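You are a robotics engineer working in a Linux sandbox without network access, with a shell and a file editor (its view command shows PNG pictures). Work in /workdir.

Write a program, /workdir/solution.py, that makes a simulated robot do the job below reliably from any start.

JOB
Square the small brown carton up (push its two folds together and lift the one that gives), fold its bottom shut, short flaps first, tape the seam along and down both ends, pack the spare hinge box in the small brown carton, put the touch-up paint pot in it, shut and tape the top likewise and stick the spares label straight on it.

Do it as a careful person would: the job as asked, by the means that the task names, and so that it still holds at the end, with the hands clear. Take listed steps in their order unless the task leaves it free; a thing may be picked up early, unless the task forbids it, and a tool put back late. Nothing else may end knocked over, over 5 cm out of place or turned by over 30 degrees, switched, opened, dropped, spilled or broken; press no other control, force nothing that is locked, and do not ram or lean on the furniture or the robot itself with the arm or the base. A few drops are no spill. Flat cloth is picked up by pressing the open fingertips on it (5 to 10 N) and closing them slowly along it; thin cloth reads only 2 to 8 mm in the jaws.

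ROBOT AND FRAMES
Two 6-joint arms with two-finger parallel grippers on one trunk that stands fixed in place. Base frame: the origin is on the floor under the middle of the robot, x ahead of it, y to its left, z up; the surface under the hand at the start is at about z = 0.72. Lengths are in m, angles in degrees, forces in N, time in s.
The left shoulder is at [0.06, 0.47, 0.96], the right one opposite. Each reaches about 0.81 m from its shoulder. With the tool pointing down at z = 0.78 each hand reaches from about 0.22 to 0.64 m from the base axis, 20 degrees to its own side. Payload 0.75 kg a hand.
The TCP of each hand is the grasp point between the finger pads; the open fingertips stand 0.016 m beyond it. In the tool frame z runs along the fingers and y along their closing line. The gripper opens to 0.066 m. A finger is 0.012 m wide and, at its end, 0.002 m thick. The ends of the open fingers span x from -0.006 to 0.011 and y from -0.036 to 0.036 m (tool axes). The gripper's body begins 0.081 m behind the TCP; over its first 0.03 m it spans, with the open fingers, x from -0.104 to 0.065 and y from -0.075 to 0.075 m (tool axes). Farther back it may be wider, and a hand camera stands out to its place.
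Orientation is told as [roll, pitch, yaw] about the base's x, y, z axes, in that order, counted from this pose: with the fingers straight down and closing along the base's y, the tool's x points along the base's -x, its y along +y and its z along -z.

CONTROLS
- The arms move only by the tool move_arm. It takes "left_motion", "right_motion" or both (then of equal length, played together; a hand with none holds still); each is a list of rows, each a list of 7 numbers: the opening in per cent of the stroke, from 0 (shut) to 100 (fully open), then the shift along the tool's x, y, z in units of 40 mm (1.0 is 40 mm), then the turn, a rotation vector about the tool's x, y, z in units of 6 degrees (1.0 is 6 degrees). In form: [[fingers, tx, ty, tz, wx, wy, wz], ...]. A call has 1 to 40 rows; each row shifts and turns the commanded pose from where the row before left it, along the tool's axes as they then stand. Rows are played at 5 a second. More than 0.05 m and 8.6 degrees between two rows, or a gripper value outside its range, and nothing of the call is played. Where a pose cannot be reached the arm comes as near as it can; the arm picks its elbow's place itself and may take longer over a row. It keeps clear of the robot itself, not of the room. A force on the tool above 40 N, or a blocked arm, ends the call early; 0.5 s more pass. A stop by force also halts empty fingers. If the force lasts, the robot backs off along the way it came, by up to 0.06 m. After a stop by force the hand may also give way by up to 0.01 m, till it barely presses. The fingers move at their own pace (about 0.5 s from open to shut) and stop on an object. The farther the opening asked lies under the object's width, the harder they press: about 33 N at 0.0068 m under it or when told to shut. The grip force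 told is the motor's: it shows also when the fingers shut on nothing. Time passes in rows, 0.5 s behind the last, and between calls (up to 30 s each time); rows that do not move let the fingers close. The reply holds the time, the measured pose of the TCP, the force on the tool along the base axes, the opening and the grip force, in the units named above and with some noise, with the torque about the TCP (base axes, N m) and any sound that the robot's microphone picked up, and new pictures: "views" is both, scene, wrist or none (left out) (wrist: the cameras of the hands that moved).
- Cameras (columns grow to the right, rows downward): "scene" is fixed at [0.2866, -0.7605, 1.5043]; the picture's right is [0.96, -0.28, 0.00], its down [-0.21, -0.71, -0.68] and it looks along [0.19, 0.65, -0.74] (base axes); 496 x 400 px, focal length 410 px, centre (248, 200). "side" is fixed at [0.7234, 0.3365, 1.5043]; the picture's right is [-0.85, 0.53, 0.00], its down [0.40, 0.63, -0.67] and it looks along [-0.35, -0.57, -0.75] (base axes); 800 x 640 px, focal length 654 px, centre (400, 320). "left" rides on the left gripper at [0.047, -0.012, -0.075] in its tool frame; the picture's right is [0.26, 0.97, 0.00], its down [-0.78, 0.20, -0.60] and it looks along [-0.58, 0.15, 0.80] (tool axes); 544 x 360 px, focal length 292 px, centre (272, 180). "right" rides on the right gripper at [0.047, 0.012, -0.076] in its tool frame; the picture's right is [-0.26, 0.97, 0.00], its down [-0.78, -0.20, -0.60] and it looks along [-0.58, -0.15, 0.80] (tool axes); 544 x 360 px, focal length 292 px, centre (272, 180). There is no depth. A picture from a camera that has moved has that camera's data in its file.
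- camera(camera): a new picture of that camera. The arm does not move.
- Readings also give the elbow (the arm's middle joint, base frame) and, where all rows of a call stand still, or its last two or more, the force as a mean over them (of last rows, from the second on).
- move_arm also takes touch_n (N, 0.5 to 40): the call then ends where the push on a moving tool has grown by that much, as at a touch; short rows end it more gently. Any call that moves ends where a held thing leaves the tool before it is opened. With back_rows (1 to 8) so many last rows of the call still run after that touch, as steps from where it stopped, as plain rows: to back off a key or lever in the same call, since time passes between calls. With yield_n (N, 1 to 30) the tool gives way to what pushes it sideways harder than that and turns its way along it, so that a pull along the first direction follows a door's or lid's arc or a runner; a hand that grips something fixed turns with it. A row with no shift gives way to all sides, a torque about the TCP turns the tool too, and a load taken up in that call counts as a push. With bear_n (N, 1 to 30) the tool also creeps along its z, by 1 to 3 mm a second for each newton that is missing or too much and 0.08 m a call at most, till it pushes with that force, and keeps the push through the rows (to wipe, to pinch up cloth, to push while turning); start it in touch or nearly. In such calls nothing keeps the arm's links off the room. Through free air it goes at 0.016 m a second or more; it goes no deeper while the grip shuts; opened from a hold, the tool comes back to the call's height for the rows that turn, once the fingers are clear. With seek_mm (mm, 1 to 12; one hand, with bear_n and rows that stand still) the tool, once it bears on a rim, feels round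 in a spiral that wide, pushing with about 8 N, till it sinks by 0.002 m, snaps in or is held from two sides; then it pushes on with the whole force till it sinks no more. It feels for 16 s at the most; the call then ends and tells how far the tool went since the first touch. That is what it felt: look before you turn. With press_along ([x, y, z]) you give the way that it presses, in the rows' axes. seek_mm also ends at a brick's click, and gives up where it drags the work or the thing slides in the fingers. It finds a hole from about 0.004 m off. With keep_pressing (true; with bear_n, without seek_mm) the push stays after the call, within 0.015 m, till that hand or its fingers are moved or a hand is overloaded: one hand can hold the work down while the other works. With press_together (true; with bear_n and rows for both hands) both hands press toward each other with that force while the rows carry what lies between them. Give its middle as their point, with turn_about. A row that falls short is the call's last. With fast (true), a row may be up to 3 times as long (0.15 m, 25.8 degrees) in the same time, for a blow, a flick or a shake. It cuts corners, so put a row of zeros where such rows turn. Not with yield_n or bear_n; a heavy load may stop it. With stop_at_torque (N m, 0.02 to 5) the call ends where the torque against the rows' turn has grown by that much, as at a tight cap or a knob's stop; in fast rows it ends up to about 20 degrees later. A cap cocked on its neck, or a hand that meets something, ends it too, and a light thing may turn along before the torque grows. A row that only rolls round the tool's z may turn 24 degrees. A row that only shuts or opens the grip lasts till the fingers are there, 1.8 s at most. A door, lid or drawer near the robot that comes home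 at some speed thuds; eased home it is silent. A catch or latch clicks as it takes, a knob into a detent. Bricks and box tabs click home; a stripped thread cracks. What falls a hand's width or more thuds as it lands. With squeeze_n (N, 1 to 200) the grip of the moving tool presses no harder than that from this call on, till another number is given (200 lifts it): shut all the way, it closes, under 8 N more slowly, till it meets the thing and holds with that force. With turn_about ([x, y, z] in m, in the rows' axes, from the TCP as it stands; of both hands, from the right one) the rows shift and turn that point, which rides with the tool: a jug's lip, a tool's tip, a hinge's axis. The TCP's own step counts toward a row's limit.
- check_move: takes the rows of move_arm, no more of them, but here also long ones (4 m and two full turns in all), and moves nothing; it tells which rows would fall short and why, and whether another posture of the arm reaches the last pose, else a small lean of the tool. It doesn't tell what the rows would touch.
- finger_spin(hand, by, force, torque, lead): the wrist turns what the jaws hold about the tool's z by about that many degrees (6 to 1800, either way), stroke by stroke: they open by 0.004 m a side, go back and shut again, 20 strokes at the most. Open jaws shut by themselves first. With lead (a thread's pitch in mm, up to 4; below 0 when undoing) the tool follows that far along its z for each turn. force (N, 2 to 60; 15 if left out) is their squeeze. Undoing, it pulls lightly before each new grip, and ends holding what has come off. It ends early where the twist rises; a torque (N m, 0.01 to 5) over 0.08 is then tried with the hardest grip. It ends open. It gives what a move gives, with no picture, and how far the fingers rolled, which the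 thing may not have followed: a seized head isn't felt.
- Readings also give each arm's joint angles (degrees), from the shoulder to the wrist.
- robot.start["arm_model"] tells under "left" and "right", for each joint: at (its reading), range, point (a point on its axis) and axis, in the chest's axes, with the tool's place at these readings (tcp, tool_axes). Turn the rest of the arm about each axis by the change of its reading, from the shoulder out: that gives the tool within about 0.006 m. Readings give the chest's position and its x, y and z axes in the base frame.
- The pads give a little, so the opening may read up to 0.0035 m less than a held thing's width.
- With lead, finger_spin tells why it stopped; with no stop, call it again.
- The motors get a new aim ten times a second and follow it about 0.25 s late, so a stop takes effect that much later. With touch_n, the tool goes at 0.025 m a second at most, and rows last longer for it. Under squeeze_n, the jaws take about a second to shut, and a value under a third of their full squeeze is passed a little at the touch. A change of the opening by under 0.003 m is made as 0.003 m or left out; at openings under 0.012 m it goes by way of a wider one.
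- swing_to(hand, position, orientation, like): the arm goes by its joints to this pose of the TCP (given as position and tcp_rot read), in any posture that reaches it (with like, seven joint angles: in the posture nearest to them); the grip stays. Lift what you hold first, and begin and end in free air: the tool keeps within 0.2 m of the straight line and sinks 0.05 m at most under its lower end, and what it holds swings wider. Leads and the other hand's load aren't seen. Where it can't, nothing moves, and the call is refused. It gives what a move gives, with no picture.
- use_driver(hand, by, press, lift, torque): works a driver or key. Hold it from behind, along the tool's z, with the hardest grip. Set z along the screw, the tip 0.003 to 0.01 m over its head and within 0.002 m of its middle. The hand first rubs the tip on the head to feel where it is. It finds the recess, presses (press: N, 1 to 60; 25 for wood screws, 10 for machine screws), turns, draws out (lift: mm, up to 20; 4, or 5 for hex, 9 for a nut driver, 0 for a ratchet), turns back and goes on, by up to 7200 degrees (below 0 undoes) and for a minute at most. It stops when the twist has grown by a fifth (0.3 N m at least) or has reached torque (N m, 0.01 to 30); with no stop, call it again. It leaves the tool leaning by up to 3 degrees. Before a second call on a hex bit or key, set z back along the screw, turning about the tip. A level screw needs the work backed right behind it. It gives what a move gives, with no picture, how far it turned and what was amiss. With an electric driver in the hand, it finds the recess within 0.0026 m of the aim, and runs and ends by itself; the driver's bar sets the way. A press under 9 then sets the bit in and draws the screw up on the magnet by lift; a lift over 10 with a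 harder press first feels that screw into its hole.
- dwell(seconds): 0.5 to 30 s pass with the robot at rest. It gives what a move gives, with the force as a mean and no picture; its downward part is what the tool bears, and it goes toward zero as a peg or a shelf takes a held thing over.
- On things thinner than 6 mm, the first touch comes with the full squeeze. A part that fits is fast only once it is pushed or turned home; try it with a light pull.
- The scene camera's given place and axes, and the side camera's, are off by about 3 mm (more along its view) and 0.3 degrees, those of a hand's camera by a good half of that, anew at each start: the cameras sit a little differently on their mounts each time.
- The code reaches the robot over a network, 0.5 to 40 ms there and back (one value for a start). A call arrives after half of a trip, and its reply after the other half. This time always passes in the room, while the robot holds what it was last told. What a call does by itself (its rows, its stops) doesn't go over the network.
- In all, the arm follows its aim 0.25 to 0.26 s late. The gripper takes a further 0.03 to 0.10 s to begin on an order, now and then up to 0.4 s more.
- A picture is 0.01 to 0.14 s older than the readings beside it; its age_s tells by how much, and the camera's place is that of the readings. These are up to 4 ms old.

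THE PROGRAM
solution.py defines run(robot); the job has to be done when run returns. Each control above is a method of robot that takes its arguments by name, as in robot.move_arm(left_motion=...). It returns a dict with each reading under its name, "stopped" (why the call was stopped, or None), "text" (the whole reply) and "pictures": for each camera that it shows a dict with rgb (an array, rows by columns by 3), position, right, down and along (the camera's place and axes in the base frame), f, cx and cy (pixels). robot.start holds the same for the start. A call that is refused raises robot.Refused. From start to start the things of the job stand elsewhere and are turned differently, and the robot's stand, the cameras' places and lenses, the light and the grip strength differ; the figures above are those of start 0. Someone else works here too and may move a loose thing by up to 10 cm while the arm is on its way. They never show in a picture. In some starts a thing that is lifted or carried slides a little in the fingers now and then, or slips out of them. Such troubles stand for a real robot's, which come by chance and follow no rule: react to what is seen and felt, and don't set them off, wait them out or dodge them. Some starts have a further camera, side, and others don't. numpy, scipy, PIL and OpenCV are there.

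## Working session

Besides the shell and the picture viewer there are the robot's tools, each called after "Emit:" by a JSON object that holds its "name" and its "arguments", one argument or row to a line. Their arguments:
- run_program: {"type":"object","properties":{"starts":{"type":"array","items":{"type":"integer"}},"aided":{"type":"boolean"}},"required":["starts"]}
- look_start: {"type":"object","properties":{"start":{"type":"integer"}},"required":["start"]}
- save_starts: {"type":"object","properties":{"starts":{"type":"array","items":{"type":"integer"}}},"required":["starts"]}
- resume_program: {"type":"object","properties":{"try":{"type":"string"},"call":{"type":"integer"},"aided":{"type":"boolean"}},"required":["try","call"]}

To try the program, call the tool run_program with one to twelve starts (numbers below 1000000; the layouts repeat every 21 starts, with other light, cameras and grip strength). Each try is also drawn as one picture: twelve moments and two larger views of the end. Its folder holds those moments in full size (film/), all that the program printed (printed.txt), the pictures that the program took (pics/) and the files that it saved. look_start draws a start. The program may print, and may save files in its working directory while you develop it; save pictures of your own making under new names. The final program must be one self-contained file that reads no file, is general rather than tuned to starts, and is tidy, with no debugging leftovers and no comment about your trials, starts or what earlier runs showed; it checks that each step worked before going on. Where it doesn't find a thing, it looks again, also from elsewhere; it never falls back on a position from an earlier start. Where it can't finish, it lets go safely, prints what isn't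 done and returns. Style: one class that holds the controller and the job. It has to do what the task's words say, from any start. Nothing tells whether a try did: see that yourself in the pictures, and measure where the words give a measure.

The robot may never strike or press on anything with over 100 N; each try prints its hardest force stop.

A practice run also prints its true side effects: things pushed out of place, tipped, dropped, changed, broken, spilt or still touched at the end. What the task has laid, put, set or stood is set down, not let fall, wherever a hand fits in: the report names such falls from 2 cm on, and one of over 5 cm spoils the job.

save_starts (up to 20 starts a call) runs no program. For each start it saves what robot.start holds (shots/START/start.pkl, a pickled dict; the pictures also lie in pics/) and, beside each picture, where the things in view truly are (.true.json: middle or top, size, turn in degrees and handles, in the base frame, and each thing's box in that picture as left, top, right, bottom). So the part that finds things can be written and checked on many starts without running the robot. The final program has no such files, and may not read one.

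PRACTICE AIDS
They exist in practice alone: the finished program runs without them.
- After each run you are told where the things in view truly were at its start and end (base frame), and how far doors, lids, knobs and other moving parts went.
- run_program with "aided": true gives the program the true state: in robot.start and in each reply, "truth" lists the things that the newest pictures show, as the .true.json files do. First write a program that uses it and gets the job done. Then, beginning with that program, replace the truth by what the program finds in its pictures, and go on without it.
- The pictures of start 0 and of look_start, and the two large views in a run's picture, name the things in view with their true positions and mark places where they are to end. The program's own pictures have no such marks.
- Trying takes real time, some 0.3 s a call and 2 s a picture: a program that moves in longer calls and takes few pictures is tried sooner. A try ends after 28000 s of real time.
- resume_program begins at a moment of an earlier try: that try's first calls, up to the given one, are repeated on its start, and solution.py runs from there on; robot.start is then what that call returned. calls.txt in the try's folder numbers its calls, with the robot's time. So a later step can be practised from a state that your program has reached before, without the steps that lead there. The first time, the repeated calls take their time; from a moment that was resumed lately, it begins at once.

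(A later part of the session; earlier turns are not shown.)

```bash
cd /workdir && cat src/p_*.py src/q_*.py
```

```text
    # ----- squaring up

    @staticmethod
    def backstop(place, off=0.0, height=0.0, roll=0.0):
        """The shut left fingers at the lying carton's left fold."""
        a, b = axes(place)
        R = rot(Z, 20) @ frame(-Z * cosd(40) - b * sind(40), x=-a) @ rot(Z, roll)
        return fingertip(at(place, -0.015, LONG / 2 + off, height), R, x=0.005, y=0.002)

    @staticmethod
    def straddle(place, across, height, tilt, finger):
        """The open right fingers astride the right fold; finger is -1 for the outer one and 1 for the inner."""
        a, b = axes(place)
        return fingertip(at(place, -0.01, across, height), frame(b * sind(tilt) - Z * cosd(tilt), x=-a), y=0.034 * finger)

    def lifter(self, place, radius, rise, tilt=32):
        """The outer right fingertip's edge on the right fold, as that swings about the nearest crease."""
        return self.straddle(place, -LONG / 2 - radius * cosd(rise) - 0.001, CARD + radius * sind(rise) - 0.0005, tilt, -1)

    def squaring_place(self):
        """Where the flat carton and the hands at its folds have the most room."""
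        def bulk(place):
            return [balls_on(lying_panels(place, 2)), balls_on(lying_panels(moved(place, 0, 0.012), 85)),
                    balls_at(self.backstop(place, 0.012), 0), balls_at(self.lifter(place, SHORT + 0.012, 0)),
                    balls_at(self.straddle(place, -LONG / 2 - SHORT - 0.02, 0.03, 30, -1))]
        return self.roomiest(vec(0.335, -0.06, 0), bulk, (0, 0.015), np.arange(-8, 5) / 100, (0, -4, 4))

    def drag_flat(self, to):
        """Slides the flat carton to a place under the fingertips of both hands."""
        def hands(place, up=0.0):
            turn = rot(Z, place[2])
            return {'left': fingertip(at(place, -0.02, 0.085, 0.008 + up), leaning(turn @ vec(-0.6, 1, 0), 22), x=0.005),
                    'right': fingertip(at(place, -0.02, -0.2, 0.011 + up), turn @ DOWN)}

        def path(via):
            return places_between(self.place, via, 2)[1:] + places_between(via, to, 3)[1:]

        vias = [(self.place + to) / 2] + [moved(self.place, -0.02, side) for side in (0.015, -0.015)]
        via = max(vias, key=lambda via: sum(min(self.gap([balls_on(lying_panels(p, 2))]), 0.01) for p in path(via)))
        stops = [hands(place) for place in path(via)]
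        self.travel(**ways(hands(self.place, 0.06), hands(self.place), *stops), grip=dict(left=OPEN, right=OPEN))
        self.move(0.6, **hands(self.place, 0.008))
        self.move(0.3, **hands(self.place), push=dict(left=-Z * 4, right=-Z * 4), rest=3)
        pull = unit(at(to) - at(self.place) + X * 1e-6) * 2 - Z * 4
        self.move(0.5, **ways(*stops), push=dict(left=pull, right=pull), rest=1)
        self.move(0.5, **ways(hands(to, 0.005), hands(to, 0.06)), push=SLACK)
        self.place = to

    def plant(self, right, roll=0.0):
        """Sets the left fingers on the table just off the left fold, and takes the right hand to the first
        of the poses that are to follow. Returns the carton's place once it is pushed against the fingers."""
        off = 0.012
        self.travel(left=[self.backstop(self.place, off + 0.02, 0.08), self.backstop(self.place, off, 0, roll)],
                    right=[shifted(right[0], Z * 0.09)] + right, grip=dict(left=SHUT, right=OPEN))
        self.move(0.6, left=self.backstop(self.place, off, 0.012, roll), right=shifted(right[0], Z * 0.012))
        self.settle(*HANDS)
        self.move(0.2, left=self.backstop(self.place, off, -0.003, roll), right=right[0], rest=2)
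        self.stay(left=-Z * 5)
        return moved(self.place, 0, off - CARD)

    def span(self):
        """The distance between the fingertips of the two hands."""
        left, right = (p + R[:, 2] * TIP for p, R in map(self.pose, HANDS))
        return norm(left - right)

    def crack(self, roll):
        """Pushes the flat carton's folds together and lifts the right one, until the tube opens.

        It opens only if the fingers' edges bear on the folds close to their creases, so the right
        fingertip takes its height from the table.
        """
        b = axes(self.place)[1]
        start = self.lifter(self.place, SHORT + 0.012, -0.8)
        place = self.plant([shifted(start, -Z * 0.003), self.lifter(self.place, 0.163, 75)], roll)
        level = Z * (self.pose('right')[0][2] - start[0][2])
        on = shifted(self.lifter(place, SHORT, self.shear), level)
        miss = 0.0
        for _ in range(4):
            self.move(0.3, right=shifted(on, -b * 0.02 - Z * miss), push=dict(right=b * 0), rest=1)
            self.move(0.2, right=shifted(on, -Z * miss), push=dict(right=b * 4), rest=2)
            high = self.pose('right')[0][2] - on[0][2]
            if abs(high) < 0.0013:
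                break
            miss += 0.8 * high
        level = level + b * np.clip((self.pose('right')[0] - on[0]) @ b, -0.008, 0.008)
        self.move(push=dict(left=-Z * 5 - b * 7, right=b * 11), rest=3)
        flat = self.span()
        self.move(0.25, right=[shifted(self.lifter(place, SHORT, rise), level) for rise in (10, 19, 27)], rest=1)
        arc = [shifted(self.lifter(place, 0.166, rise, tilt), level) for rise, tilt in ((35, 32), (50, 28), (65, 22), (78, 16))]
        if self.span() < flat - 0.004:
            self.move(0.4, right=arc[:2], push=dict(left=-Z * 5 - b * 2, right=b * 3))
            self.move(0.4, right=arc[2:], push=dict(right=b * 2))
            print('  top', self.brief(), I(self.force('left')), I(self.force('right')))
            self.move(0.6, right=arc[-2::-1], push=dict(right=b * 0))
        self.move(0.4, right=[self.lifter(place, SHORT, 14), self.lifter(place, 0.195, 10)], push=dict(left=-Z * 4, right=b * 0))
        self.shift('right', Z * 0.08 - b * 0.01)
        self.move(0.6, left=self.backstop(place, 0.04, 0.08), push=dict(left=b * 0))
        self.place, self.shear = place, 18

    def bend_square(self):
        """Pushes the opened tube square and on as far as its creases go, after which it stays square."""
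        def pushing(place, rise):
            radius, tilt = np.interp(rise, [15, 60, 90], [0.158, 0.14, 0.125]), np.interp(rise, [60, 80], [30, 45])
            return self.straddle(place, -LONG / 2 - radius * cosd(rise) - 0.002 * sind(rise), radius * sind(rise), tilt, -1)

        def bending(place, shear):
            across = -LONG / 2 - SHORT * cosd(shear) + 0.033 / sind(shear / 2) - 0.002
            return self.straddle(place, across, SHORT * sind(shear) + 0.005, 45 - 0.62 * (shear - 90), 1)

        b, first = axes(self.place)[1], max(self.shear - 4, 9)
        rises = np.linspace(first, 90, 7)
        start = shifted(pushing(self.place, first), -b * 0.03)
        place = self.plant([start] + [pushing(self.place, rise) for rise in rises] + [bending(self.place, 135)])
        self.move(0.4, right=[pushing(place, rise) for rise in rises], push=dict(right=b * 2))
        self.move(0.3, right=bending(place, 90), push=dict(right=-Z * 7 + b), rest=2)
        self.move(0.15, left=[self.backstop(place, 0.007, 0.003), self.backstop(place, 0.02, 0.025)], push=dict(left=b * 0))
        # The tube is about to lean far to the left: it goes to the right until it has room for that.
        to = self.roomiest(place, lambda p: [balls_on(lying_panels(p, shear)) for shear in (110, 135)],
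                           (0,), -np.arange(14) / 100, (0,))
        if to[1] < place[1]:
            self.move(0.2, left=self.backstop(place, 0.003, 0.025), push=dict(left=-b * 3), rest=1)
            self.move(push=dict(right=-Z * 2 + b * 2), rest=1)
            self.move(0.4, left=self.backstop(to, 0.003, 0.025), right=bending(to, 90))
            self.move(push=dict(right=-Z * 7 + b), rest=3)
        self.move(0.7, left=[self.backstop(to, 0.03, 0.04), self.backstop(to, 0.1, 0.28)], push=dict(left=b * 0))
        self.move(0.4, right=[bending(to, shear) for shear in (100, 110, 120, 128, 135)], push=dict(right=-Z * 7 + b * 2))
        self.call('dwell', seconds=6)
        self.move(0.4, right=[bending(to, shear) for shear in (125, 115, 105, 100)], push=dict(right=-Z * 2))
        self.move(0.3, right=backed(bending(to, 95), 0.03), push=dict(right=b * 0))
        self.shift('right', Z * 0.05 - b * 0.03)
        self.place, self.shear = moved(to, 0, -0.005), 90

    def square_up(self):
        rolls = itertools.cycle((0, -10, 10))
        for _ in range(10):
            to = self.squaring_place()
            if self.shear > 8:
                self.bend_square()
            elif norm(at(to) - at(self.place)) > 0.012 or abs(to[2] - self.place[2]) > 3:
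                self.drag_flat(to)
            else:
                self.crack(next(rolls))
            self.see_carton(*HANDS)
            if self.shear > 78:
                return
        raise RuntimeError('the carton does not stay square')

    # ----- moving the carton between the hands

    def slide(self, to, side, half, height):
        """Slides the carton to a place between the fingertips of both hands, on its walls that lie half away
        from its middle; side is the heading of the left one, from the carton's."""
        def hands(place, off=0.0):
            out = rot(Z, place[2] + side) @ X
            return {hand: fingertip(at(place, height=height) + out * sign * (half + off), leaning(out * sign, 42), x=-0.005)
                    for hand, sign in zip(HANDS, (1, -1))}

        def pressing(place):
            out = rot(Z, place[2] + side) @ X
            return dict(left=-out * 3, right=out * 3)

        stops = [hands(place) for place in places_between(self.place, to, 4)]
        wide = hands(self.place, 0.02)
        self.travel(**ways(both(wide, backed, 0.08), wide, *stops), grip=dict(left=OPEN, right=OPEN))
        self.move(0.7, **wide)
        self.move(0.3, **stops[0], push=pressing(self.place), rest=2)
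        self.move(0.5, **ways(*stops[1:]), push=pressing(to), rest=1)
        self.move(0.6, **ways(hands(to, 0.02), both(hands(to, 0.02), backed, 0.08)), push=SLACK)
        self.place = to

    @staticmethod
    def pinching(middle, out, half, lean, tilt):
        """Both hands' open fingertips on two opposite walls: the left one's faces out. The fingers point a
        little toward lean, and lie side by side across it."""
        poses = {}
        for hand, sign in zip(HANDS, (1, -1)):
            R, edge = frame(-sign * out * cosd(tilt) + lean * sind(tilt), x=-lean), 0.005 * np.clip(tilt / 5, -1, 1)
            poses[hand] = fingertip(middle + out * sign * half - lean * edge, R, x=edge)
        return poses

    def pinch_and_turn(self, stops, half, force):
        """Takes the carton between both hands through stops (middle, out, lean, tilt) and lets it go."""
        def hands(stop, off=0.0):
            return self.pinching(stop[0], stop[1], half + off, *stop[2:])

        def pressing(stop):
            return dict(left=-stop[1] * force, right=stop[1] * force)

        wide = hands(stops[0], 0.022)
        self.travel(**ways(both(wide, shifted, Z * 0.1), wide, *map(hands, stops)), grip=dict(left=OPEN, right=OPEN))
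        self.move(0.7, **wide)
        self.settle(*HANDS)
        self.move(0.3, **hands(stops[0]))
        self.move(push=pressing(stops[0]), rest=4)
        for stop in stops[1:]:
            self.move(0.5, **hands(stop), push=pressing(stop))
        self.move(push=SLACK, rest=3)
        wide = hands(stops[-1], 0.025)
        self.move(0.4, **wide)
        self.move(**both(wide, shifted, Z * 0.12))

    def pinched_bulk(self, stop, half):
        """Balls on the hands at a stop of pinch_and_turn."""
        return np.vstack([balls_at(pose) for pose in self.pinching(stop[0], stop[1], half, *stop[2:]).values()])

    def stand_up(self):
        """Stands the square tube on its top flaps."""
        half = LONG / 2 + CARD

        def taking(place):
            a, b = axes(place)
            return at(place, 0, -SHORT / 2 * cosd(self.shear), SHORT / 2 + CARD + 0.008), b, a, 10

        def rolled(place, height, roll):
            a, b = axes(place)
            return at(place, height=height), b, rot(b, roll) @ a, 10

        def lying_bulk(place):
            return [balls_on(lying_panels(place, 90)), self.pinched_bulk(taking(place), half + 0.015)]

        def rolling(place):
            return [rolled(place, 0.2, roll) for roll in (15, 50, 90)] + [
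                rolled(place, FLAP + WALL / 2 + up, 90) for up in (0.02, 0)]

        def rolling_bulk(place):
            tubes = [tube_panels(middle - np.cross(lean, out) * SHORT / 2, frame(np.cross(lean, out), x=lean), 90,
                                 np.zeros((2, 4))) for middle, out, lean, _ in rolling(place)]
            return [balls_on(np.vstack(tubes)), self.pinched_bulk(rolling(place)[-1], half + 0.02)]

        ys = np.arange(-9, 4) / 100
        to = self.roomiest(vec(0.335, -0.06, 0), lying_bulk, (0, 0.015), ys, (0,))
        if self.gap(lying_bulk(self.place)) < min(self.gap(lying_bulk(to)), 0.015) - 0.008 or abs(self.place[2]) > 12:
            self.slide(to, 90, half, 0.035)
            self.see_carton(*HANDS)
        end = self.roomiest(vec(0.36, -0.07, 0), rolling_bulk, (-0.01, 0, 0.015), ys, (0,))
        first = taking(self.place)
        self.pinch_and_turn([first, (first[0] + Z * 0.06, *first[1:])] + rolling(end), half, 10)
        self.lying, self.place, self.rim, self.flaps = False, end - vec(0, 0, 90), HIGH_RIM, np.zeros(4)

    # ----- flaps

    def on_flap(self, place, side, along, radius, fold):
        """A point in the middle of the thickness of the left (side 1) or right (side -1) long flap."""
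        return at(place, along, side * (SHORT / 2 + 0.0005 - radius * sind(fold)), self.rim + 0.001 + radius * cosd(fold))

    def flap_grip(self, hand, place, spread):
        """A hand's grip from above on the long flap on its side; spread moves it toward the hand's end."""
        a = axes(place)[0]
        side, lean = (1, -30 - 160 * spread) if hand == 'left' else (-1, 15)
        return self.on_flap(place, side, -side * spread, 0.069, self.flaps[1 + side]), frame(-Z * cosd(lean) - a * sind(lean), x=-a)

    def grip_flaps(self, hands, spread, later=()):
        """Takes hold of the long flaps, in postures that last through the later places."""
        grips = {hand: self.flap_grip(hand, self.place, spread) for hand in hands}
        later = [{hand: self.flap_grip(hand, place, spread) for hand in hands} for place in later]
        self.travel(**ways(both(grips, backed, 0.07), grips, *later), grip={hand: OPEN for hand in hands})
        self.move(0.6, **grips)
        self.settle(*hands)
        self.fingers(**{hand: SHUT for hand in hands})
        return all(0.001 < self.opening(hand) < 0.008 for hand in hands)

    def working_place(self):
        """Where the standing carton is best folded and taped: the gun has room, and the arms reach, at both ends."""
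        def guns(place):
            return [gun_at(place, along, self.rim - 0.043, slope)
                    for along, slope in ((LONG / 2 + 0.025, 102), (-LONG / 2 - 0.025, 34))]

        def bulk(place):
            return [balls_on(standing_panels(place, self.rim, np.zeros(4)))] + [
                np.vstack([placed_balls(gun, GUN_BALLS), balls_at(compose(gun, GUN_GRASP), 0.02)]) for gun in guns(place)]

        def spare_reach(place):
            return min(elbow_bend('left', self.astride('left', place, 0.101, 0.003)) - 52,
                       *[elbow_bend('right', compose(gun, GUN_GRASP)) - 74 for gun in guns(place)])

        return self.roomiest(vec(0.36, -0.09, -30), bulk, np.arange(-2, 3) / 100, (-0.02, -0.01, 0, 0.01), (-4, 0, 4),
                             spare_reach)

    def turn_by_flaps(self, to):
        """Carries the standing carton by its long flaps, just clear of the table, to a place."""
        places = places_between(self.place, to, 6)
        spread = 0.075 if self.place[2] < -50 else 0.03
        if self.grip_flaps(HANDS, spread, places):
            stops = [{hand: shifted(self.flap_grip(hand, place, spread), Z * 0.008) for hand in HANDS} for place in places]
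            self.move(0.5, **ways(*stops, both(stops[-1], shifted, -Z * 0.009)), rest=1)
            self.place = to
        self.let_go(*HANDS)

    def astride(self, hand, place, along, height, tilt=12):
        """A hand's fingers one behind the other over the carton's end on its side, from the short flap's hinge."""
        end = -1 if hand == 'left' else 1
        point = at(place, end * along, end * 0.01 * (tilt < 20), self.rim - 0.003 + height)
        return fingertip(point, leaning(-axes(place)[1] * end, tilt))

    def fold_short_flaps(self):
        """Folds each short flap right down into the carton and pinches it against its wall: it then springs
        back only as far as level. The other hand holds the opposite end meanwhile."""
        def astride(hand, *stop):
            return self.astride(hand, self.place, *stop)

        def poses(hand):
            arc = [(0.153 - 0.052 * sind(fold) + 0.004 * cosd(fold), 0.058 * cosd(fold) + 0.003 * sind(fold))
                   for fold in (-25, 0, 25, 50, 70, 90)]
            return [astride(hand, *stop) for stop in [(0.175, 0.11, 28)] + arc + [(0.101, -0.05)]]

        over, on = astride('right', 0.122, 0.11), astride('right', 0.122, 0.025)
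        self.travel(left=poses('left'), right=[over, on] + poses('right'), grip=dict(left=OPEN, right=OPEN))
        if self.flaps[3] < 15:
            self.move(0.7, right=on)
            self.fingers(right=SHUT)
        for hand in HANDS:
            if hand == 'right':
                self.fingers(right=OPEN)
                self.move(0.8, right=[over, poses(hand)[0]])
            self.move(0.6, **{hand: poses(hand)[1:-1]})
            self.move(0.4, **{hand: poses(hand)[-1]})
            self.move(0.08, **{hand: astride(hand, 0.117, -0.052)}, grip={hand: 20}, gradually=True, rest=3)
        self.call('dwell', seconds=3)
        self.move(0.12, **{hand: astride(hand, 0.108, -0.05) for hand in HANDS}, grip=dict(left=OPEN, right=OPEN),
                  gradually=True)
        self.move(0.7, **{hand: [astride(hand, 0.108, 0.03), astride(hand, 0.12, 0.11, 28)] for hand in HANDS})
        self.flaps[1::2] = 92

    def folding(self, side, fold):
        """A hand's fingertips on the outside of the left (side 1) or right (side -1) long flap."""
        b = axes(self.place)[1]
        point = self.on_flap(self.place, side, -0.02 if side > 0 else 0.03, np.interp(fold, [0, 90], [0.068, 0.062]), fold)
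        return fingertip(point + (b * side * cosd(fold) + Z * sind(fold)) * 0.003,
                         leaning(rot(Z, 35) @ b if side > 0 else -b, 42), x=-0.005 * np.clip((48 - fold) / 10, -1, 1))

    def fold_long_flap(self, hand):
        """Folds the long flap on a hand's side shut and keeps it down."""
        side = 1 if hand == 'left' else -1
        arc = [self.folding(side, fold) for fold in np.linspace(min(self.flaps[1 + side], 60) - 22, 90, 7)]
        self.travel(**{hand: [shifted(arc[0], (Z + axes(self.place)[1] * side) * 0.02)] + arc},
                    grip={hand: SHUT if side > 0 else OPEN})
        inward = -axes(self.place)[1] * side
        # The left hand, which holds the other flap while the right one is folded, leans against the push.
        self.move(0.6, **{hand: arc[1]})
        self.move(0.5, **{hand: arc[2:4]}, push={'left': -inward * 4, hand: inward * 4})
        self.move(0.5, **{hand: arc[4:]}, push={'left': inward * 0, hand: -Z * 4})
        self.move(push={hand: -Z * 6}, rest=2)
        self.flaps[1 + side] = 90
        return self.pose(hand)[0][2] < arc[-1][0][2] + 0.012

    def hold_seam(self):
        """With both long flaps held down, the left hand takes them both over, near the near end."""
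        a, b = axes(self.place)
        hold = fingertip(at(self.place, -0.07, 0, self.rim + 0.003), leaning(rot(Z, -45) @ -a, 40), x=0.005)
        self.move(0.7, left=[self.folding(1, 70), self.folding(1, 40), shifted(self.folding(1, 30), Z * 0.04 + b * 0.02)],
                  push=dict(left=b * 0))
        self.move(0.8, left=shifted(hold, Z * 0.08 + b * 0.02), grip=dict(left=OPEN))
        self.move(0.5, left=[shifted(hold, Z * 0.04 + b * 0.01), hold], push=dict(left=-Z * 5), rest=2)
        self.move(0.6, right=[self.folding(-1, 70), shifted(self.folding(-1, 70), (Z - b) * 0.06)], push=dict(right=b * 0))

    def shut_flaps(self):
        """Folds the upper flaps, the short ones first. The left hand ends holding them down."""
        to = self.working_place()
        for _ in range(5):
            if norm(at(self.place) - at(to)) < 0.02 and abs(self.place[2] - to[2]) < 6:
                break
            self.turn_by_flaps(to)
            self.see_carton(*HANDS)
        else:
            raise RuntimeError('the carton cannot be turned by its flaps')
        for _ in range(4):
            self.fold_short_flaps()
            self.see_carton(*HANDS)
            if min(self.flaps[1::2]) > 85:
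                break
        else:
            raise RuntimeError('the short flaps do not stay down')
        if not self.grip_flaps(['left'], 0.02):
            raise RuntimeError('the left flap cannot be held')
        if not self.fold_long_flap('right'):
            raise RuntimeError('the right flap does not shut')
        self.let_go('left')
        self.see_carton('left')
        if not self.fold_long_flap('left'):
            raise RuntimeError('the left flap does not shut')
        self.hold_seam()
        self.see_carton('right')
```

```bash
cd /workdir && cat src/r_*.py src/s_*.py; cat dev/dev.py dev/x.py mk.py
```

```text
    # ----- tape

    def hoisting(self, place):
        """Poses that raise the gun by its handle till it hangs nose down. Held level, it would turn in the fingers."""
        def way(roll):
            poses = []
            for pitch in (0, 12, 25, 38, 50):
                R = rot(Z, place[2]) @ rot(Y, pitch) @ rot(X, roll * min(pitch / 18, 1))
                handle = at(place, *GUN_GRASP[0][:2], GUN_HEIGHT + GUN_GRASP[0][2] + 0.012 + 0.21 * sind(pitch))
                poses.append(compose((handle - R @ GUN_GRASP[0], R), inverse(self.in_hand)))
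            return poses

        def room(poses):
            return max([self.room('right', q, poses) for q in ik_all('right', *poses[0])], default=-99)

        return max(map(way, (0, 10, -10, 20, -20)), key=lambda poses: min(room(poses), 25))

    def take_gun(self):
        for _ in range(4):
            self.find('gun', 'right')
            place = self.things['gun']
            grasp = compose((at(place, height=GUN_HEIGHT), rot(Z, place[2])), GUN_GRASP)
            self.in_hand = inverse(GUN_GRASP)
            hoist = self.hoisting(place)
            self.travel(right=[shifted(grasp, Z * 0.07), grasp] + hoist, grip=dict(right=80), rest=2)
            if not self.see_thing('gun', [self.look('right')]) or norm(at(self.things['gun']) - at(place)) > 0.012:
                continue
            self.move(0.6, right=grasp)
            self.settle('right')
            self.fingers(right=SHUT)
            if 0.016 < self.opening('right') < 0.028:
                self.hold_gun(compose(inverse(self.pose('right')), (at(place, height=GUN_HEIGHT), rot(Z, place[2]))))
                self.move(0.6, right=hoist)
                return
            self.let_go('right')
        raise RuntimeError('the tape gun cannot be taken')

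    def hold_gun(self, in_hand):
        self.in_hand, self.held['right'] = in_hand, 'gun'
        self.load['right'] = 5.4, in_hand[0] + in_hand[1] @ X * 0.01
        self.point['right'] = in_hand[0] + in_hand[1] @ ROLLER
        self.carried['right'] = placed_balls(in_hand, GUN_BALLS)
        self.blocks.pop('gun', None)

    def put_gun_back(self):
        place = self.things['gun']
        way = self.hoisting(place)[::-1]
        rest = shifted(way[-1], -Z * 0.012)
        self.travel(right=way, speed=0.8)
        self.move(0.5, right=way)
        self.load['right'] = 0.0, np.zeros(3)
        self.move(0.2, right=rest, rest=2)
        self.fingers(right=80)
        self.carried['right'], self.point['right'], self.held['right'] = NOTHING, Z * TIP, None
        self.note('gun', place)
        self.move(0.6, right=shifted(rest, Z * 0.07))

    def roller(self):
        """Where the gun's roller is, in the carton's axes and from the middle of its top."""
        p, R = self.pose('right')
        return rot(Z, -self.place[2]) @ (p + R @ self.point['right'] - at(self.place, height=self.rim + 0.002))

    def rolling(self, along, height, slope, aside=0.0):
        gun = gun_at(moved(self.place, 0, aside), along, self.rim + 0.002 + height, slope)
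        return compose(gun, inverse(self.in_hand))

    def tape_seam(self):
        """Runs the gun up the far end, along the seam and down the near end, and cuts the tape there."""
        (a, b), r, end, aside = axes(self.place), ROLLER_RADIUS, LONG / 2 + CARD, [0.0]

        def roll_to(stops, force, speed=0.3, **options):
            self.move(speed, right=[self.rolling(*stop, aside[0]) for stop in stops], push=dict(right=force), **options)
            aside[0] = np.clip(aside[0] - 0.6 * self.roller()[1], -0.012, 0.012)
            return 'snap' in self.reply['text']

        def catch_up():
            lag = self.goal['right'][0] - self.joints('right')[0]
            self.trim['right'][0] = np.clip(self.trim['right'][0] + 0.8 * lag, -3, 3)

        self.see_gun_in_hand()
        steep = next((slope for slope in (104, 101, 98) if elbow_bend('right', self.rolling(end + r, -0.03, slope)) > 70), 95)
        self.travel(right=[self.rolling(*stop) for stop in ((end + 0.04, 0.03, 90), (end + 0.03, -0.04, steep), (0, r, 75),
                                                            (-end - r, -0.05, 35))], speed=0.8, rest=2)
        self.see_gun_in_hand()
        self.move(0.5, right=self.rolling(end + 0.03, -0.04, steep))
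        self.settle('right')
        print('steep', steep, self.goal['right'].round())
        roll_to([(end + r, -0.04, steep)], a * 0)
        roll_to([(end + r, -0.04, steep)], -a * 5.5, rest=5)
        roll_to([(end + r, 0, steep)], -a * 5.5)
        low = np.clip(-self.roller()[2], 0, 0.015)
        roll_to([(end + r * 0.8, r * 0.6 + low, steep - 4), (end + r * 0.3, r + low + 0.002, steep - 8)], -a * 2.5, 0.15)
        roll_to([(end - 0.006, r + low, 84)], -a)
        roll_to([(end - 0.008, r, 80)], -Z * 9 - a, rest=2)
        roll_to([(end - 0.04, r, 78)], -Z * 11 - a)
        # The roller now keeps the flaps down: the left hand makes way and holds the carton beside the seam.
        hold = fingertip(at(self.place, 0, 0.062, self.rim + 0.002), leaning(rot(Z, 30) @ b, 45), x=0.005)
        self.shift('left', Z * 0.025, 0.3, push=dict(left=a * 0))
        self.move(0.6, left=shifted(hold, Z * 0.025), grip=dict(left=SHUT))
        self.move(0.3, left=hold)
        self.move(push=dict(left=-Z * 9), rest=3)
        for along, slope, force in ((0.04, 78, 11), (0, 78, 11), (-0.04, 75, 11), (-0.08, 60, 10), (-0.105, 45, 8)):
            catch_up()
            roll_to([(along, r, slope)], -Z * force - a)
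        catch_up()
        roll_to([(-end + 0.004, r, 37)], -Z * 7 - a, 0.2)
        roll_to([(-end - r * 0.8, r * 0.5, 35), (-end - r - 0.002, -0.008, 34)], -Z * 3 - a, 0.15)
        self.trim['right'][0] = 0
        roll_to([(-end - r, -0.01, 34)], a * 5.5 - Z * 3, 0.2, rest=4)
        roll_to([(-end - r, -0.05, 34)], a * 5.5 - Z * 2, 0.2)
        for slope in (43, 48, 53, 58, 64):
            if roll_to([(-end - r, -0.05, slope)], a * 5.5, 0.4, rest=1):
                break
        roll_to([(-end - 0.04, -0.04, slope), (-end - 0.06, 0.08, 60)], a * 0, 0.45)
        self.move(0.5, left=[shifted(hold, Z * 0.03), shifted(hold, Z * 0.1 + b * 0.06)], push=dict(left=a * 0))

    def shut_and_tape(self):
        self.shut_flaps()
        self.take_gun()
        self.tape_seam()
        self.put_gun_back()
        self.see_carton(*HANDS)
        self.keep('tape', self.look_at(at(self.place, height=self.rim - 0.02),
                                       dict(left=[vec(-0.22, 0.16, 0.25)], right=[vec(0.22, -0.2, 0.25)])))

    # ----- turning over

    def turn_over(self):
        """Turns the carton, end over end, onto its taped bottom."""
        half = SHORT / 2 + 0.002

        def stop(place, height, roll):
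            b = axes(place)[1]
            return at(place, height=height), b, rot(b, roll) @ -Z, 12 * cosd(roll)

        def bulk(height, roll, rim):
            return lambda place: [balls_on(standing_panels(place, rim, np.zeros(4))),
                                  self.pinched_bulk(stop(place, height, roll), half + 0.02)]

        xs, ys, headings = (-0.03, -0.015, 0), (-0.02, 0, 0.02), (0, 8, 16)
        start = self.roomiest(vec(0.355, -0.08, -4), bulk(0.128, 0, HIGH_RIM), xs, ys, headings)
        end = self.roomiest(vec(0.36, -0.085, -4), bulk(0.061, 180, LOW_RIM), xs, ys, headings)
        for _ in range(3):
            self.slide(start, 90, half, HIGH_RIM - 0.07)
            self.see_carton(*HANDS)
            if norm(at(self.place) - at(start)) < 0.015 and abs(self.place[2] - start[2]) < 7:
                break
        high = vec(0.36, -0.08, 0)
        stops = [stop(self.place, 0.128, 0), stop(self.place, 0.145, 0)]
        stops += [stop(high, 0.2, roll) for roll in range(0, 181, 30)] + [stop(end, 0.09, 180), stop(end, 0.061, 180)]
        self.pinch_and_turn(stops, half, 10)
        self.place, self.rim, self.flaps = end, LOW_RIM, np.zeros(4)

    # ----- packing

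    def pack(self, name):
        """Sets the box down on the right of the carton's floor, or the pot on the left: there the short
        flaps pass them."""
        side, height = (-1, 0.039) if name == 'box' else (1, 0.05)
        b = axes(self.place)[1]
        steps = (zip((0.005, 0.015, 0.036, 0.038), (10, 17, 28, 28)) if name == 'box'
                 else zip((0.015, 0.02, 0.042, 0.044), (28,) * 4))
        way_in = [(at(self.place, 0, side * across, height + up), leaning(-b * side, tilt))
                  for (across, tilt), up in zip(steps, (0.22, 0.165, 0.09, 0.006))]
        inside = self.posture('right', way_in)
        for _ in range(4):
            self.find(name, 'right')
            place, choices = self.things[name], []
            towards = (place[2], place[2] + 180) if name == 'box' else (90, -90)
            for toward, (tilt, above) in itertools.product(towards, ((28, 28), (23, 15), (33, 45))):
                way = [(at(place, height=height + up), leaning(rot(Z, toward) @ X, lean))
                       for up, lean in ((0.08, above), (0, tilt), (0.1, above))]
                choices += [(min(self.room('right', q, way[1:]), 12) + 200 * min(self.clearance('right', q), 0.02)
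                             - abs(tilt - 28) / 2 - np.abs(q[3:] - inside[3:]).max() / 100, q, way)
                            for q in ik_all('right', *way[0])]
            _, q, way = max(choices, key=lambda choice: choice[0])
            self.travel(right=self.solve('right', way[0], q), grip=dict(right=OPEN), rest=2)
            if not self.see_thing(name, [self.look('right')]) or norm(at(self.things[name]) - at(place)) > 0.006:
                continue
            self.move(0.6, right=way[1])
            self.settle('right')
            self.fingers(right=SHUT, squeeze_n=15)
            if 0.046 < self.opening('right') < 0.056:
                break
            self.fingers(right=OPEN, squeeze_n=200)
            self.move(0.7, right=way[0])
        else:
            raise RuntimeError(f'the {name} cannot be taken')
        self.held['right'] = name
        del self.blocks[name]
        self.keep(name + ' held', [self.look('right')])
        self.move(0.6, right=way[2])
        self.carried['right'] = np.array([(0, 0, 0.02, 0.055)])
        self.travel(right=way_in, speed=0.8)
        self.carried['right'] = NOTHING
        self.settle('right')
        self.keep(name + ' held', [self.look('right'), self.look('left'), self.look('scene')])
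        self.move(0.4, right=way_in[1:])
        self.fingers(right=OPEN, squeeze_n=200)
        self.held['right'] = None
        del self.things[name]
        self.move(0.6, right=way_in[2::-1])

    # ----- the label

    @staticmethod
    def nipping(point, along, tilt, flip):
        """The left fingers, one above the other, on the end of a label that runs off along a direction."""
        return fingertip(point, frame(along * cosd(tilt) - Z * sind(tilt), x=np.cross(Z, along) * flip))

    def take_label(self):
        """Peels the label off its feeder by the end that stands out. Returns which way round the hand is."""
        self.find('feeder', 'left')
        place, choices = self.things['feeder'], []
        along, end = axes(place)[1], at(place, 0, -0.044, 0.078)
        for flip in (1, -1):
            way = [self.nipping(end + along * ahead + Z * up, along, 28, flip) for ahead, up in
                   ((-0.05, 0.005), (0, 0), (0.002, 0.02), (0.01, 0.045), (0.025, 0.075), (0.035, 0.1), (0.03, 0.13))]
            choices += [(min(self.room('left', q, way[1:]), 20) + 100 * min(self.clearance('left', q), 0.05), q, way, flip)
                        for q in ik_all('left', *way[0])]
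        _, q, way, flip = max(choices, key=lambda choice: choice[0])
        self.travel(left=self.solve('left', way[0], q), grip=dict(left=45))
        self.settle('left')
        self.see_thing('feeder', [self.look('left')])
        self.move(0.3, left=way[1])
        self.settle('left')
        self.fingers(left=SHUT)
        self.held['left'] = 'label'
        self.move(0.3, left=way[2:])
        self.keep('label held', self.look_at(self.aim('left')[0] + along * 0.05 - Z * 0.04,
                                             dict(right=[vec(0, -0.3, 0.2), vec(0.08, -0.3, 0.25)])) + [self.look('left')])
        return flip

    def stick_label(self, flip):
        """Lays the label on the left long flap, in line with the seam, and presses it down all over."""
        (a, b), top = axes(self.place), self.rim + 0.0025

        def laying(along, height, tilt):
            return self.nipping(at(self.place, along, 0.043, top + height), a, tilt, flip)

        def dab(along, across, height=0.0):
            return fingertip(at(self.place, along, 0.043 + across, top + height), leaning(rot(Z, 25) @ -b, 35), x=0.005)

        arc = [laying(0.057 - 0.101 * cosd(rise), 0.101 * sind(rise) + 0.001, tilt)
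               for rise, tilt in ((28, 15), (20, 16), (12, 20), (6, 26), (3.5, 29))]
        self.carried['left'] = np.array([(0, 0, 0.06, 0.045), (0, 0, 0.1, 0.04)])
        self.travel(left=[shifted(arc[0], Z * 0.04)] + arc, speed=0.7)
        self.settle('left')
        self.carried['left'] = NOTHING
        self.move(0.3, left=arc)
        self.travel(right=[dab(0.025, 0, 0.05), dab(0.025, 0), dab(-0.05, 0)], grip=dict(right=SHUT))
        self.move(0.4, right=dab(0.025, 0))
        self.move(push=dict(right=-Z * 6), rest=2)
        self.move(0.2, left=laying(-0.044, 0.01, 29), grip=dict(left=20), rest=2)
        self.move(0.2, left=laying(-0.075, 0.014, 29))
        self.move(0.5, left=laying(-0.1, 0.07, 29))
        self.withdraw('left')
        self.move(0.4, right=dab(0.025, 0, 0.015), push=dict(right=a * 0))
        for along, across in ((0, 0), (-0.025, 0), (-0.047, -0.022), (-0.047, 0.022), (0.047, 0.022), (0.047, -0.022)):
            self.move(0.6, right=[dab(along, across, 0.015), dab(along, across, 0.002)])
            self.move(0.3, right=dab(along, across), push=dict(right=-Z * 5), rest=3)
            self.move(0.4, right=dab(along, across, 0.015), push=dict(right=a * 0))
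        self.shift('right', Z * 0.06)
        self.held['left'] = None


import pickle, base64, traceback, copy, time
np.set_printoptions(precision=3,suppress=True,linewidth=200)
NAMES=dict(box='spare hinge box',pot='touch-up paint pot',gun='red tape gun',feeder='spares label',leaflet='carton leaflet')
def I(v,k=1): return '['+' '.join(str(int(round(x*k))) for x in v)+']'
def PL(p): return I((p[0]*1000,p[1]*1000,p[2]))
class Dev(Job):
    def __init__(s,robot):
        s.T={}; s.n=0; s.states={}; s.shots=[]; s.log=[]; s.trace=open('trace.txt','w'); s.dry=type(robot).__name__=='R'
        Job.__init__(s,robot)
        if STATE: s.__dict__.update(pickle.loads(base64.b64decode(STATE)))
        s.truth(robot.start)
    def truth(s,r):
        for t in r.get('truth') or []: s.T[t['name'].replace('small brown carton','C')]=t
    def snap(s): s.states[s.n]=pickle.dumps({k:v for k,v in s.__dict__.items() if k not in('robot','reply','states','views','shots','log','trace','dry')})
    def where(s):
        f=[f for f in traceback.extract_stack() if f.name not in('call','play','move','shift','travel','swing','settle','fingers','look','where','look_at','carton_views','<listcomp>','see_carton','roll_to','see_thing','let_go','take_route','send')]
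        return f'{f[-1].name}:{f[-1].lineno}'
    def call(s,control,**kw):
        r=Job.call(s,control,**kw); s.n+=1; s.truth(r)
        if control=='move_arm': s.log.append({h:(s.command[h],s.joints(h),s.force(h),vec(*r[h+'_torque']),h in s.unsure or bool(r['stopped']),s.load[h][0],s.goal[h],s.way[h],s.trim[h],s.press[h],s.where()) for h in HANDS})
        if r['stopped']: print(f'#{s.n} STOP',s.where(),r['stopped'][:90])
        for l in r['text'].split('\n'):
            if 'joints allow' in l: print(f'#{s.n} TEXT',l[:200],file=s.trace)
            elif l.split(':')[0] not in KNOWN and not l.startswith(('left_','right_','stopped')):
                print(f'#{s.n} TEXT',l[:200],file=s.trace)
                if 'rip' not in l and 'snap' not in l: print(f'#{s.n} TEXT',s.where(),l[:120])
        if control=='move_arm' and not s.dry:
            e=lambda h:h[0].upper()+I(s.pose(h)[0]-s.aim(h)[0],1000)+I(s.force(h)) if h+'_motion' in kw else ''
            print(f'#{s.n}',s.where(),s.brief(),*map(e,HANDS),s.extra(),file=s.trace)
        s.snap(); return r
    def roomiest(s,best,bulk,*a):
        if len(a)>3: p=Job.roomiest(s,best,bulk,*a); print('spare',round(a[3](p)),file=None if s.dry else s.trace)
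        p=Job.roomiest(s,best,bulk,*a); f=traceback.extract_stack()[-2]; print('room',f.name,PL(p),I([s.gap([b]) for b in bulk(p)],1000),file=None if s.dry else s.trace); return p
    def brief(s):
        T=s.T; C=T.get('C')
        if not C or 'C left wall' not in T: return ''
        return f"C{I(C['centre'],1000)} {C['yaw']:.0f} t{C['tilt']:.0f} w{T['C left wall']['now']:.0f}"
    def play(s,*a,**k):
        ok=Job.play(s,*a,**k); s.snap()
        if s.dry:
            for h,qs in a[0].items():
                if len(qs) and min(q[2] for q in qs)<52 and 'vantage' not in s.where() and 'survey' not in s.where() and 'see_' not in s.where(): print('WARN q3',h,round(min(q[2] for q in qs)),s.where())
        return ok
    def pic(s,*names):
        for n in names: s.call('camera',camera=n)
    def keep(s,kind,views,**more):
        if s.dry: return
        V=[{k:(cv2.imencode('.png',v[k])[1] if k in('rgb','free') else v[k]) for k in v if k!='features'} for v in views]
        st={k:copy.deepcopy(s.__dict__.get(k)) for k in('place','shear','lying','rim','flaps','things','error')}
        s.shots.append(dict(kind=kind,n=s.n,views=V,T=copy.deepcopy(s.T),state=st,**more))
    def true_thing(s,name):
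        t=s.T[NAMES[name]]; return vec(*t['centre'][:2],t['yaw']+(180 if name=='leaflet' and False else 0))
    def true_carton(s):
        T=s.T; C=T['C']; shear=T['C left wall']['now']
        if C['tilt']<30 or C['tilt']>150: return dict(lying=True,place=vec(*C['centre'][:2],wrap(C['yaw']+90)),shear=shear)
        g=lambda k:vec(*T['C '+k]['centre']); l,r=g('left wall'),g('right wall'); m=(l+r)/2
        a=(r-l)*vec(1,1,0); sign=1 if a[0]-a[1]>0 else -1; a=a*sign
        up='bottom' if g('back bottom flap')[2]>g('back top flap')[2] else 'top'
        side=lambda k:(g('back wall')-m)@np.cross(Z,a)>0
        order=['back' if not side(0) else 'front','left' if sign>0 else 'right','back' if side(0) else 'front','right' if sign>0 else 'left']
        return dict(lying=False,place=vec(*m[:2],heading(a)),shear=shear,rim=HIGH_RIM if m[2]>.82 else LOW_RIM,flaps=vec(*[T[f'C {k} {up} flap']['now'] for k in order]))
    def see_all(s):
        views=s.survey()
        if not s.dry: print('cal',s.calibrate(views),*[s.error[h][6:12].round(1) for h in HANDS])
        s.__dict__.update(s.true_carton()); s.note_carton()
        for n in NAMES:
            if NAMES[n] in s.T: s.note(n,s.true_thing(n))
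        s.keep('survey',views); s.snap()
    def see_carton(s,*hands):
        s.note_carton(); views=s.carton_views(hands)
        if not s.dry:
            s.keep('carton',views); guess=s.place; t=s.true_carton()
            if t['lying']!=s.lying: raise RuntimeError('fell '+s.brief())
            s.__dict__.update(t); print(f'#{s.n}',s.where(),PL(s.place),'off',PL(s.place-guess),round(s.shear),'' if s.lying else I(s.flaps))
            for n in list(s.things):
                p=s.true_thing(n)
                if norm((p-s.things[n])[:2])>.004: print('  moved',n,PL(p-s.things[n])); s.note(n,p)
        elif not s.lying: s.flaps=s.flaps*1.
        s.note_carton(); s.snap()
    def see_thing(s,name,views):
        s.keep(name,views); s.note(name,s.true_thing(name)); return True
    def true_in_hand(s):
        g=s.T['red tape gun']; ce=vec(*g['centre']); hd=vec(*g['handles'][0]); p,R=s.pose('right'); v=-R[:,1]
        u=unit(ce-hd-v*.017); v=unit(v-u*(u@v)); return compose(inverse((p,R)),(ce,np.column_stack([u,v,np.cross(u,v)])))
    def see_gun_in_hand(s):
        if s.dry:
            import os
            s.hold_gun(compose((np.zeros(3),rot(Y,float(os.environ.get('DROOP',0)))),inverse(GUN_GRASP))); return
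        v=[s.look('right')]; h=s.true_in_hand(); s.keep('gun held',v,in_hand=h); s.hold_gun(h); s.snap()
        print(f'#{s.n} gun in hand',I(inverse(h)[0],1000),'GAM',round(np.degrees(np.arcsin(h[1][2,0]))))
    def extra(s):
        if 'lying' not in s.__dict__ or s.lying or 'C right wall' not in s.T: return ''
        try: t=s.true_carton()
        except KeyError: return ''
        if t['lying']: return ''
        out=PL(t['place'])+I(t['flaps']); loc=lambda p:I(rot(Z,-t['place'][2])@(p-at(t['place'],height=t['rim']+.0022)),1000)
        if s.held.get('right')=='gun':
            g=s.T['red tape gun']; ce=vec(*g['centre']); hd=vec(*g['handles'][0]); p,R=s.pose('right'); v=-R[:,1]
            u=unit(ce-hd-v*.017); v=unit(v-u*(u@v)); Rg=np.column_stack([u,v,np.cross(u,v)])
            out+=' roller'+loc(ce+Rg@ROLLER)+' inhand'+I(R.T@(ce-p)-s.in_hand[0],1000)+I(R.T@(hd-p)-s.in_hand[0]-s.in_hand[1]@vec(-.094,-.017,0),1000)
        elif s.held.get('right'):
            g=s.T[NAMES[s.held['right']]]; ce=vec(*g['centre']); p,R=s.pose('right'); out+=' at'+loc(ce)+' inhand'+I(R.T@(ce-p),1000)+f" t{g['tilt']}"
        if s.held.get('left'):
            g=s.T['spares label']; ce=vec(*g['centre']); p,R=s.pose('left'); out+=' label'+loc(ce)+' inhand'+I(R.T@(ce-p),1000)+f" y{g['yaw']} t{g['tilt']}"
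        return out
KNOWN={'stops so far','time_s','chest position','chest axes','taken'}
def run(robot):
    c=Dev(robot)
    try: experiment(c)
    except Exception as e: print('ERROR',[f'{f.name}:{f.lineno}' for f in traceback.extract_tb(e.__traceback__)[1:]],repr(e))
    pickle.dump(c.states,open('states.pkl','wb')); pickle.dump(c.shots,open('shots.pkl','wb')); c.trace.close(); pickle.dump(c.log,open('log.pkl','wb'))
def experiment(c):
    c.see_all(); c.square_up(); c.stand_up(); c.see_carton(*HANDS)
    c.shut_and_tape(); c.turn_over(); c.see_carton(*HANDS)
    c.pack('box'); c.see_carton(*HANDS); c.pack('pot'); c.see_carton(*HANDS)
    c.shut_and_tape(); f=c.take_label(); c.see_carton('right'); c.stick_label(f); c.see_carton(*HANDS); c.withdraw(*HANDS)
#!/usr/bin/env python3
"""mk.py exp1.py [exp2.py ...] [@try:call]  -> solution.py (dev build)"""
import sys,glob,pickle,base64
src=''.join(open(f).read() for f in sorted(glob.glob('/workdir/src/[a-y]_*.py')))
state=None; files=[]
for a in sys.argv[1:]:
    if a[0]=='@':
        t,n=a[1:].split(':'); d=glob.glob(f'/workdir/runs/{t}*')[0]
        state=base64.b64encode(pickle.load(open(d+'/states.pkl','rb'))[int(n)]).decode(); print(d)
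    else: files.append(a)
out=src+f'\nSTATE={state!r}\n'+open('/workdir/dev/dev.py').read()+''.join(open(f).read() for f in files)
compile(out,'solution.py','exec'); open('/workdir/solution.py','w').write(out)
```

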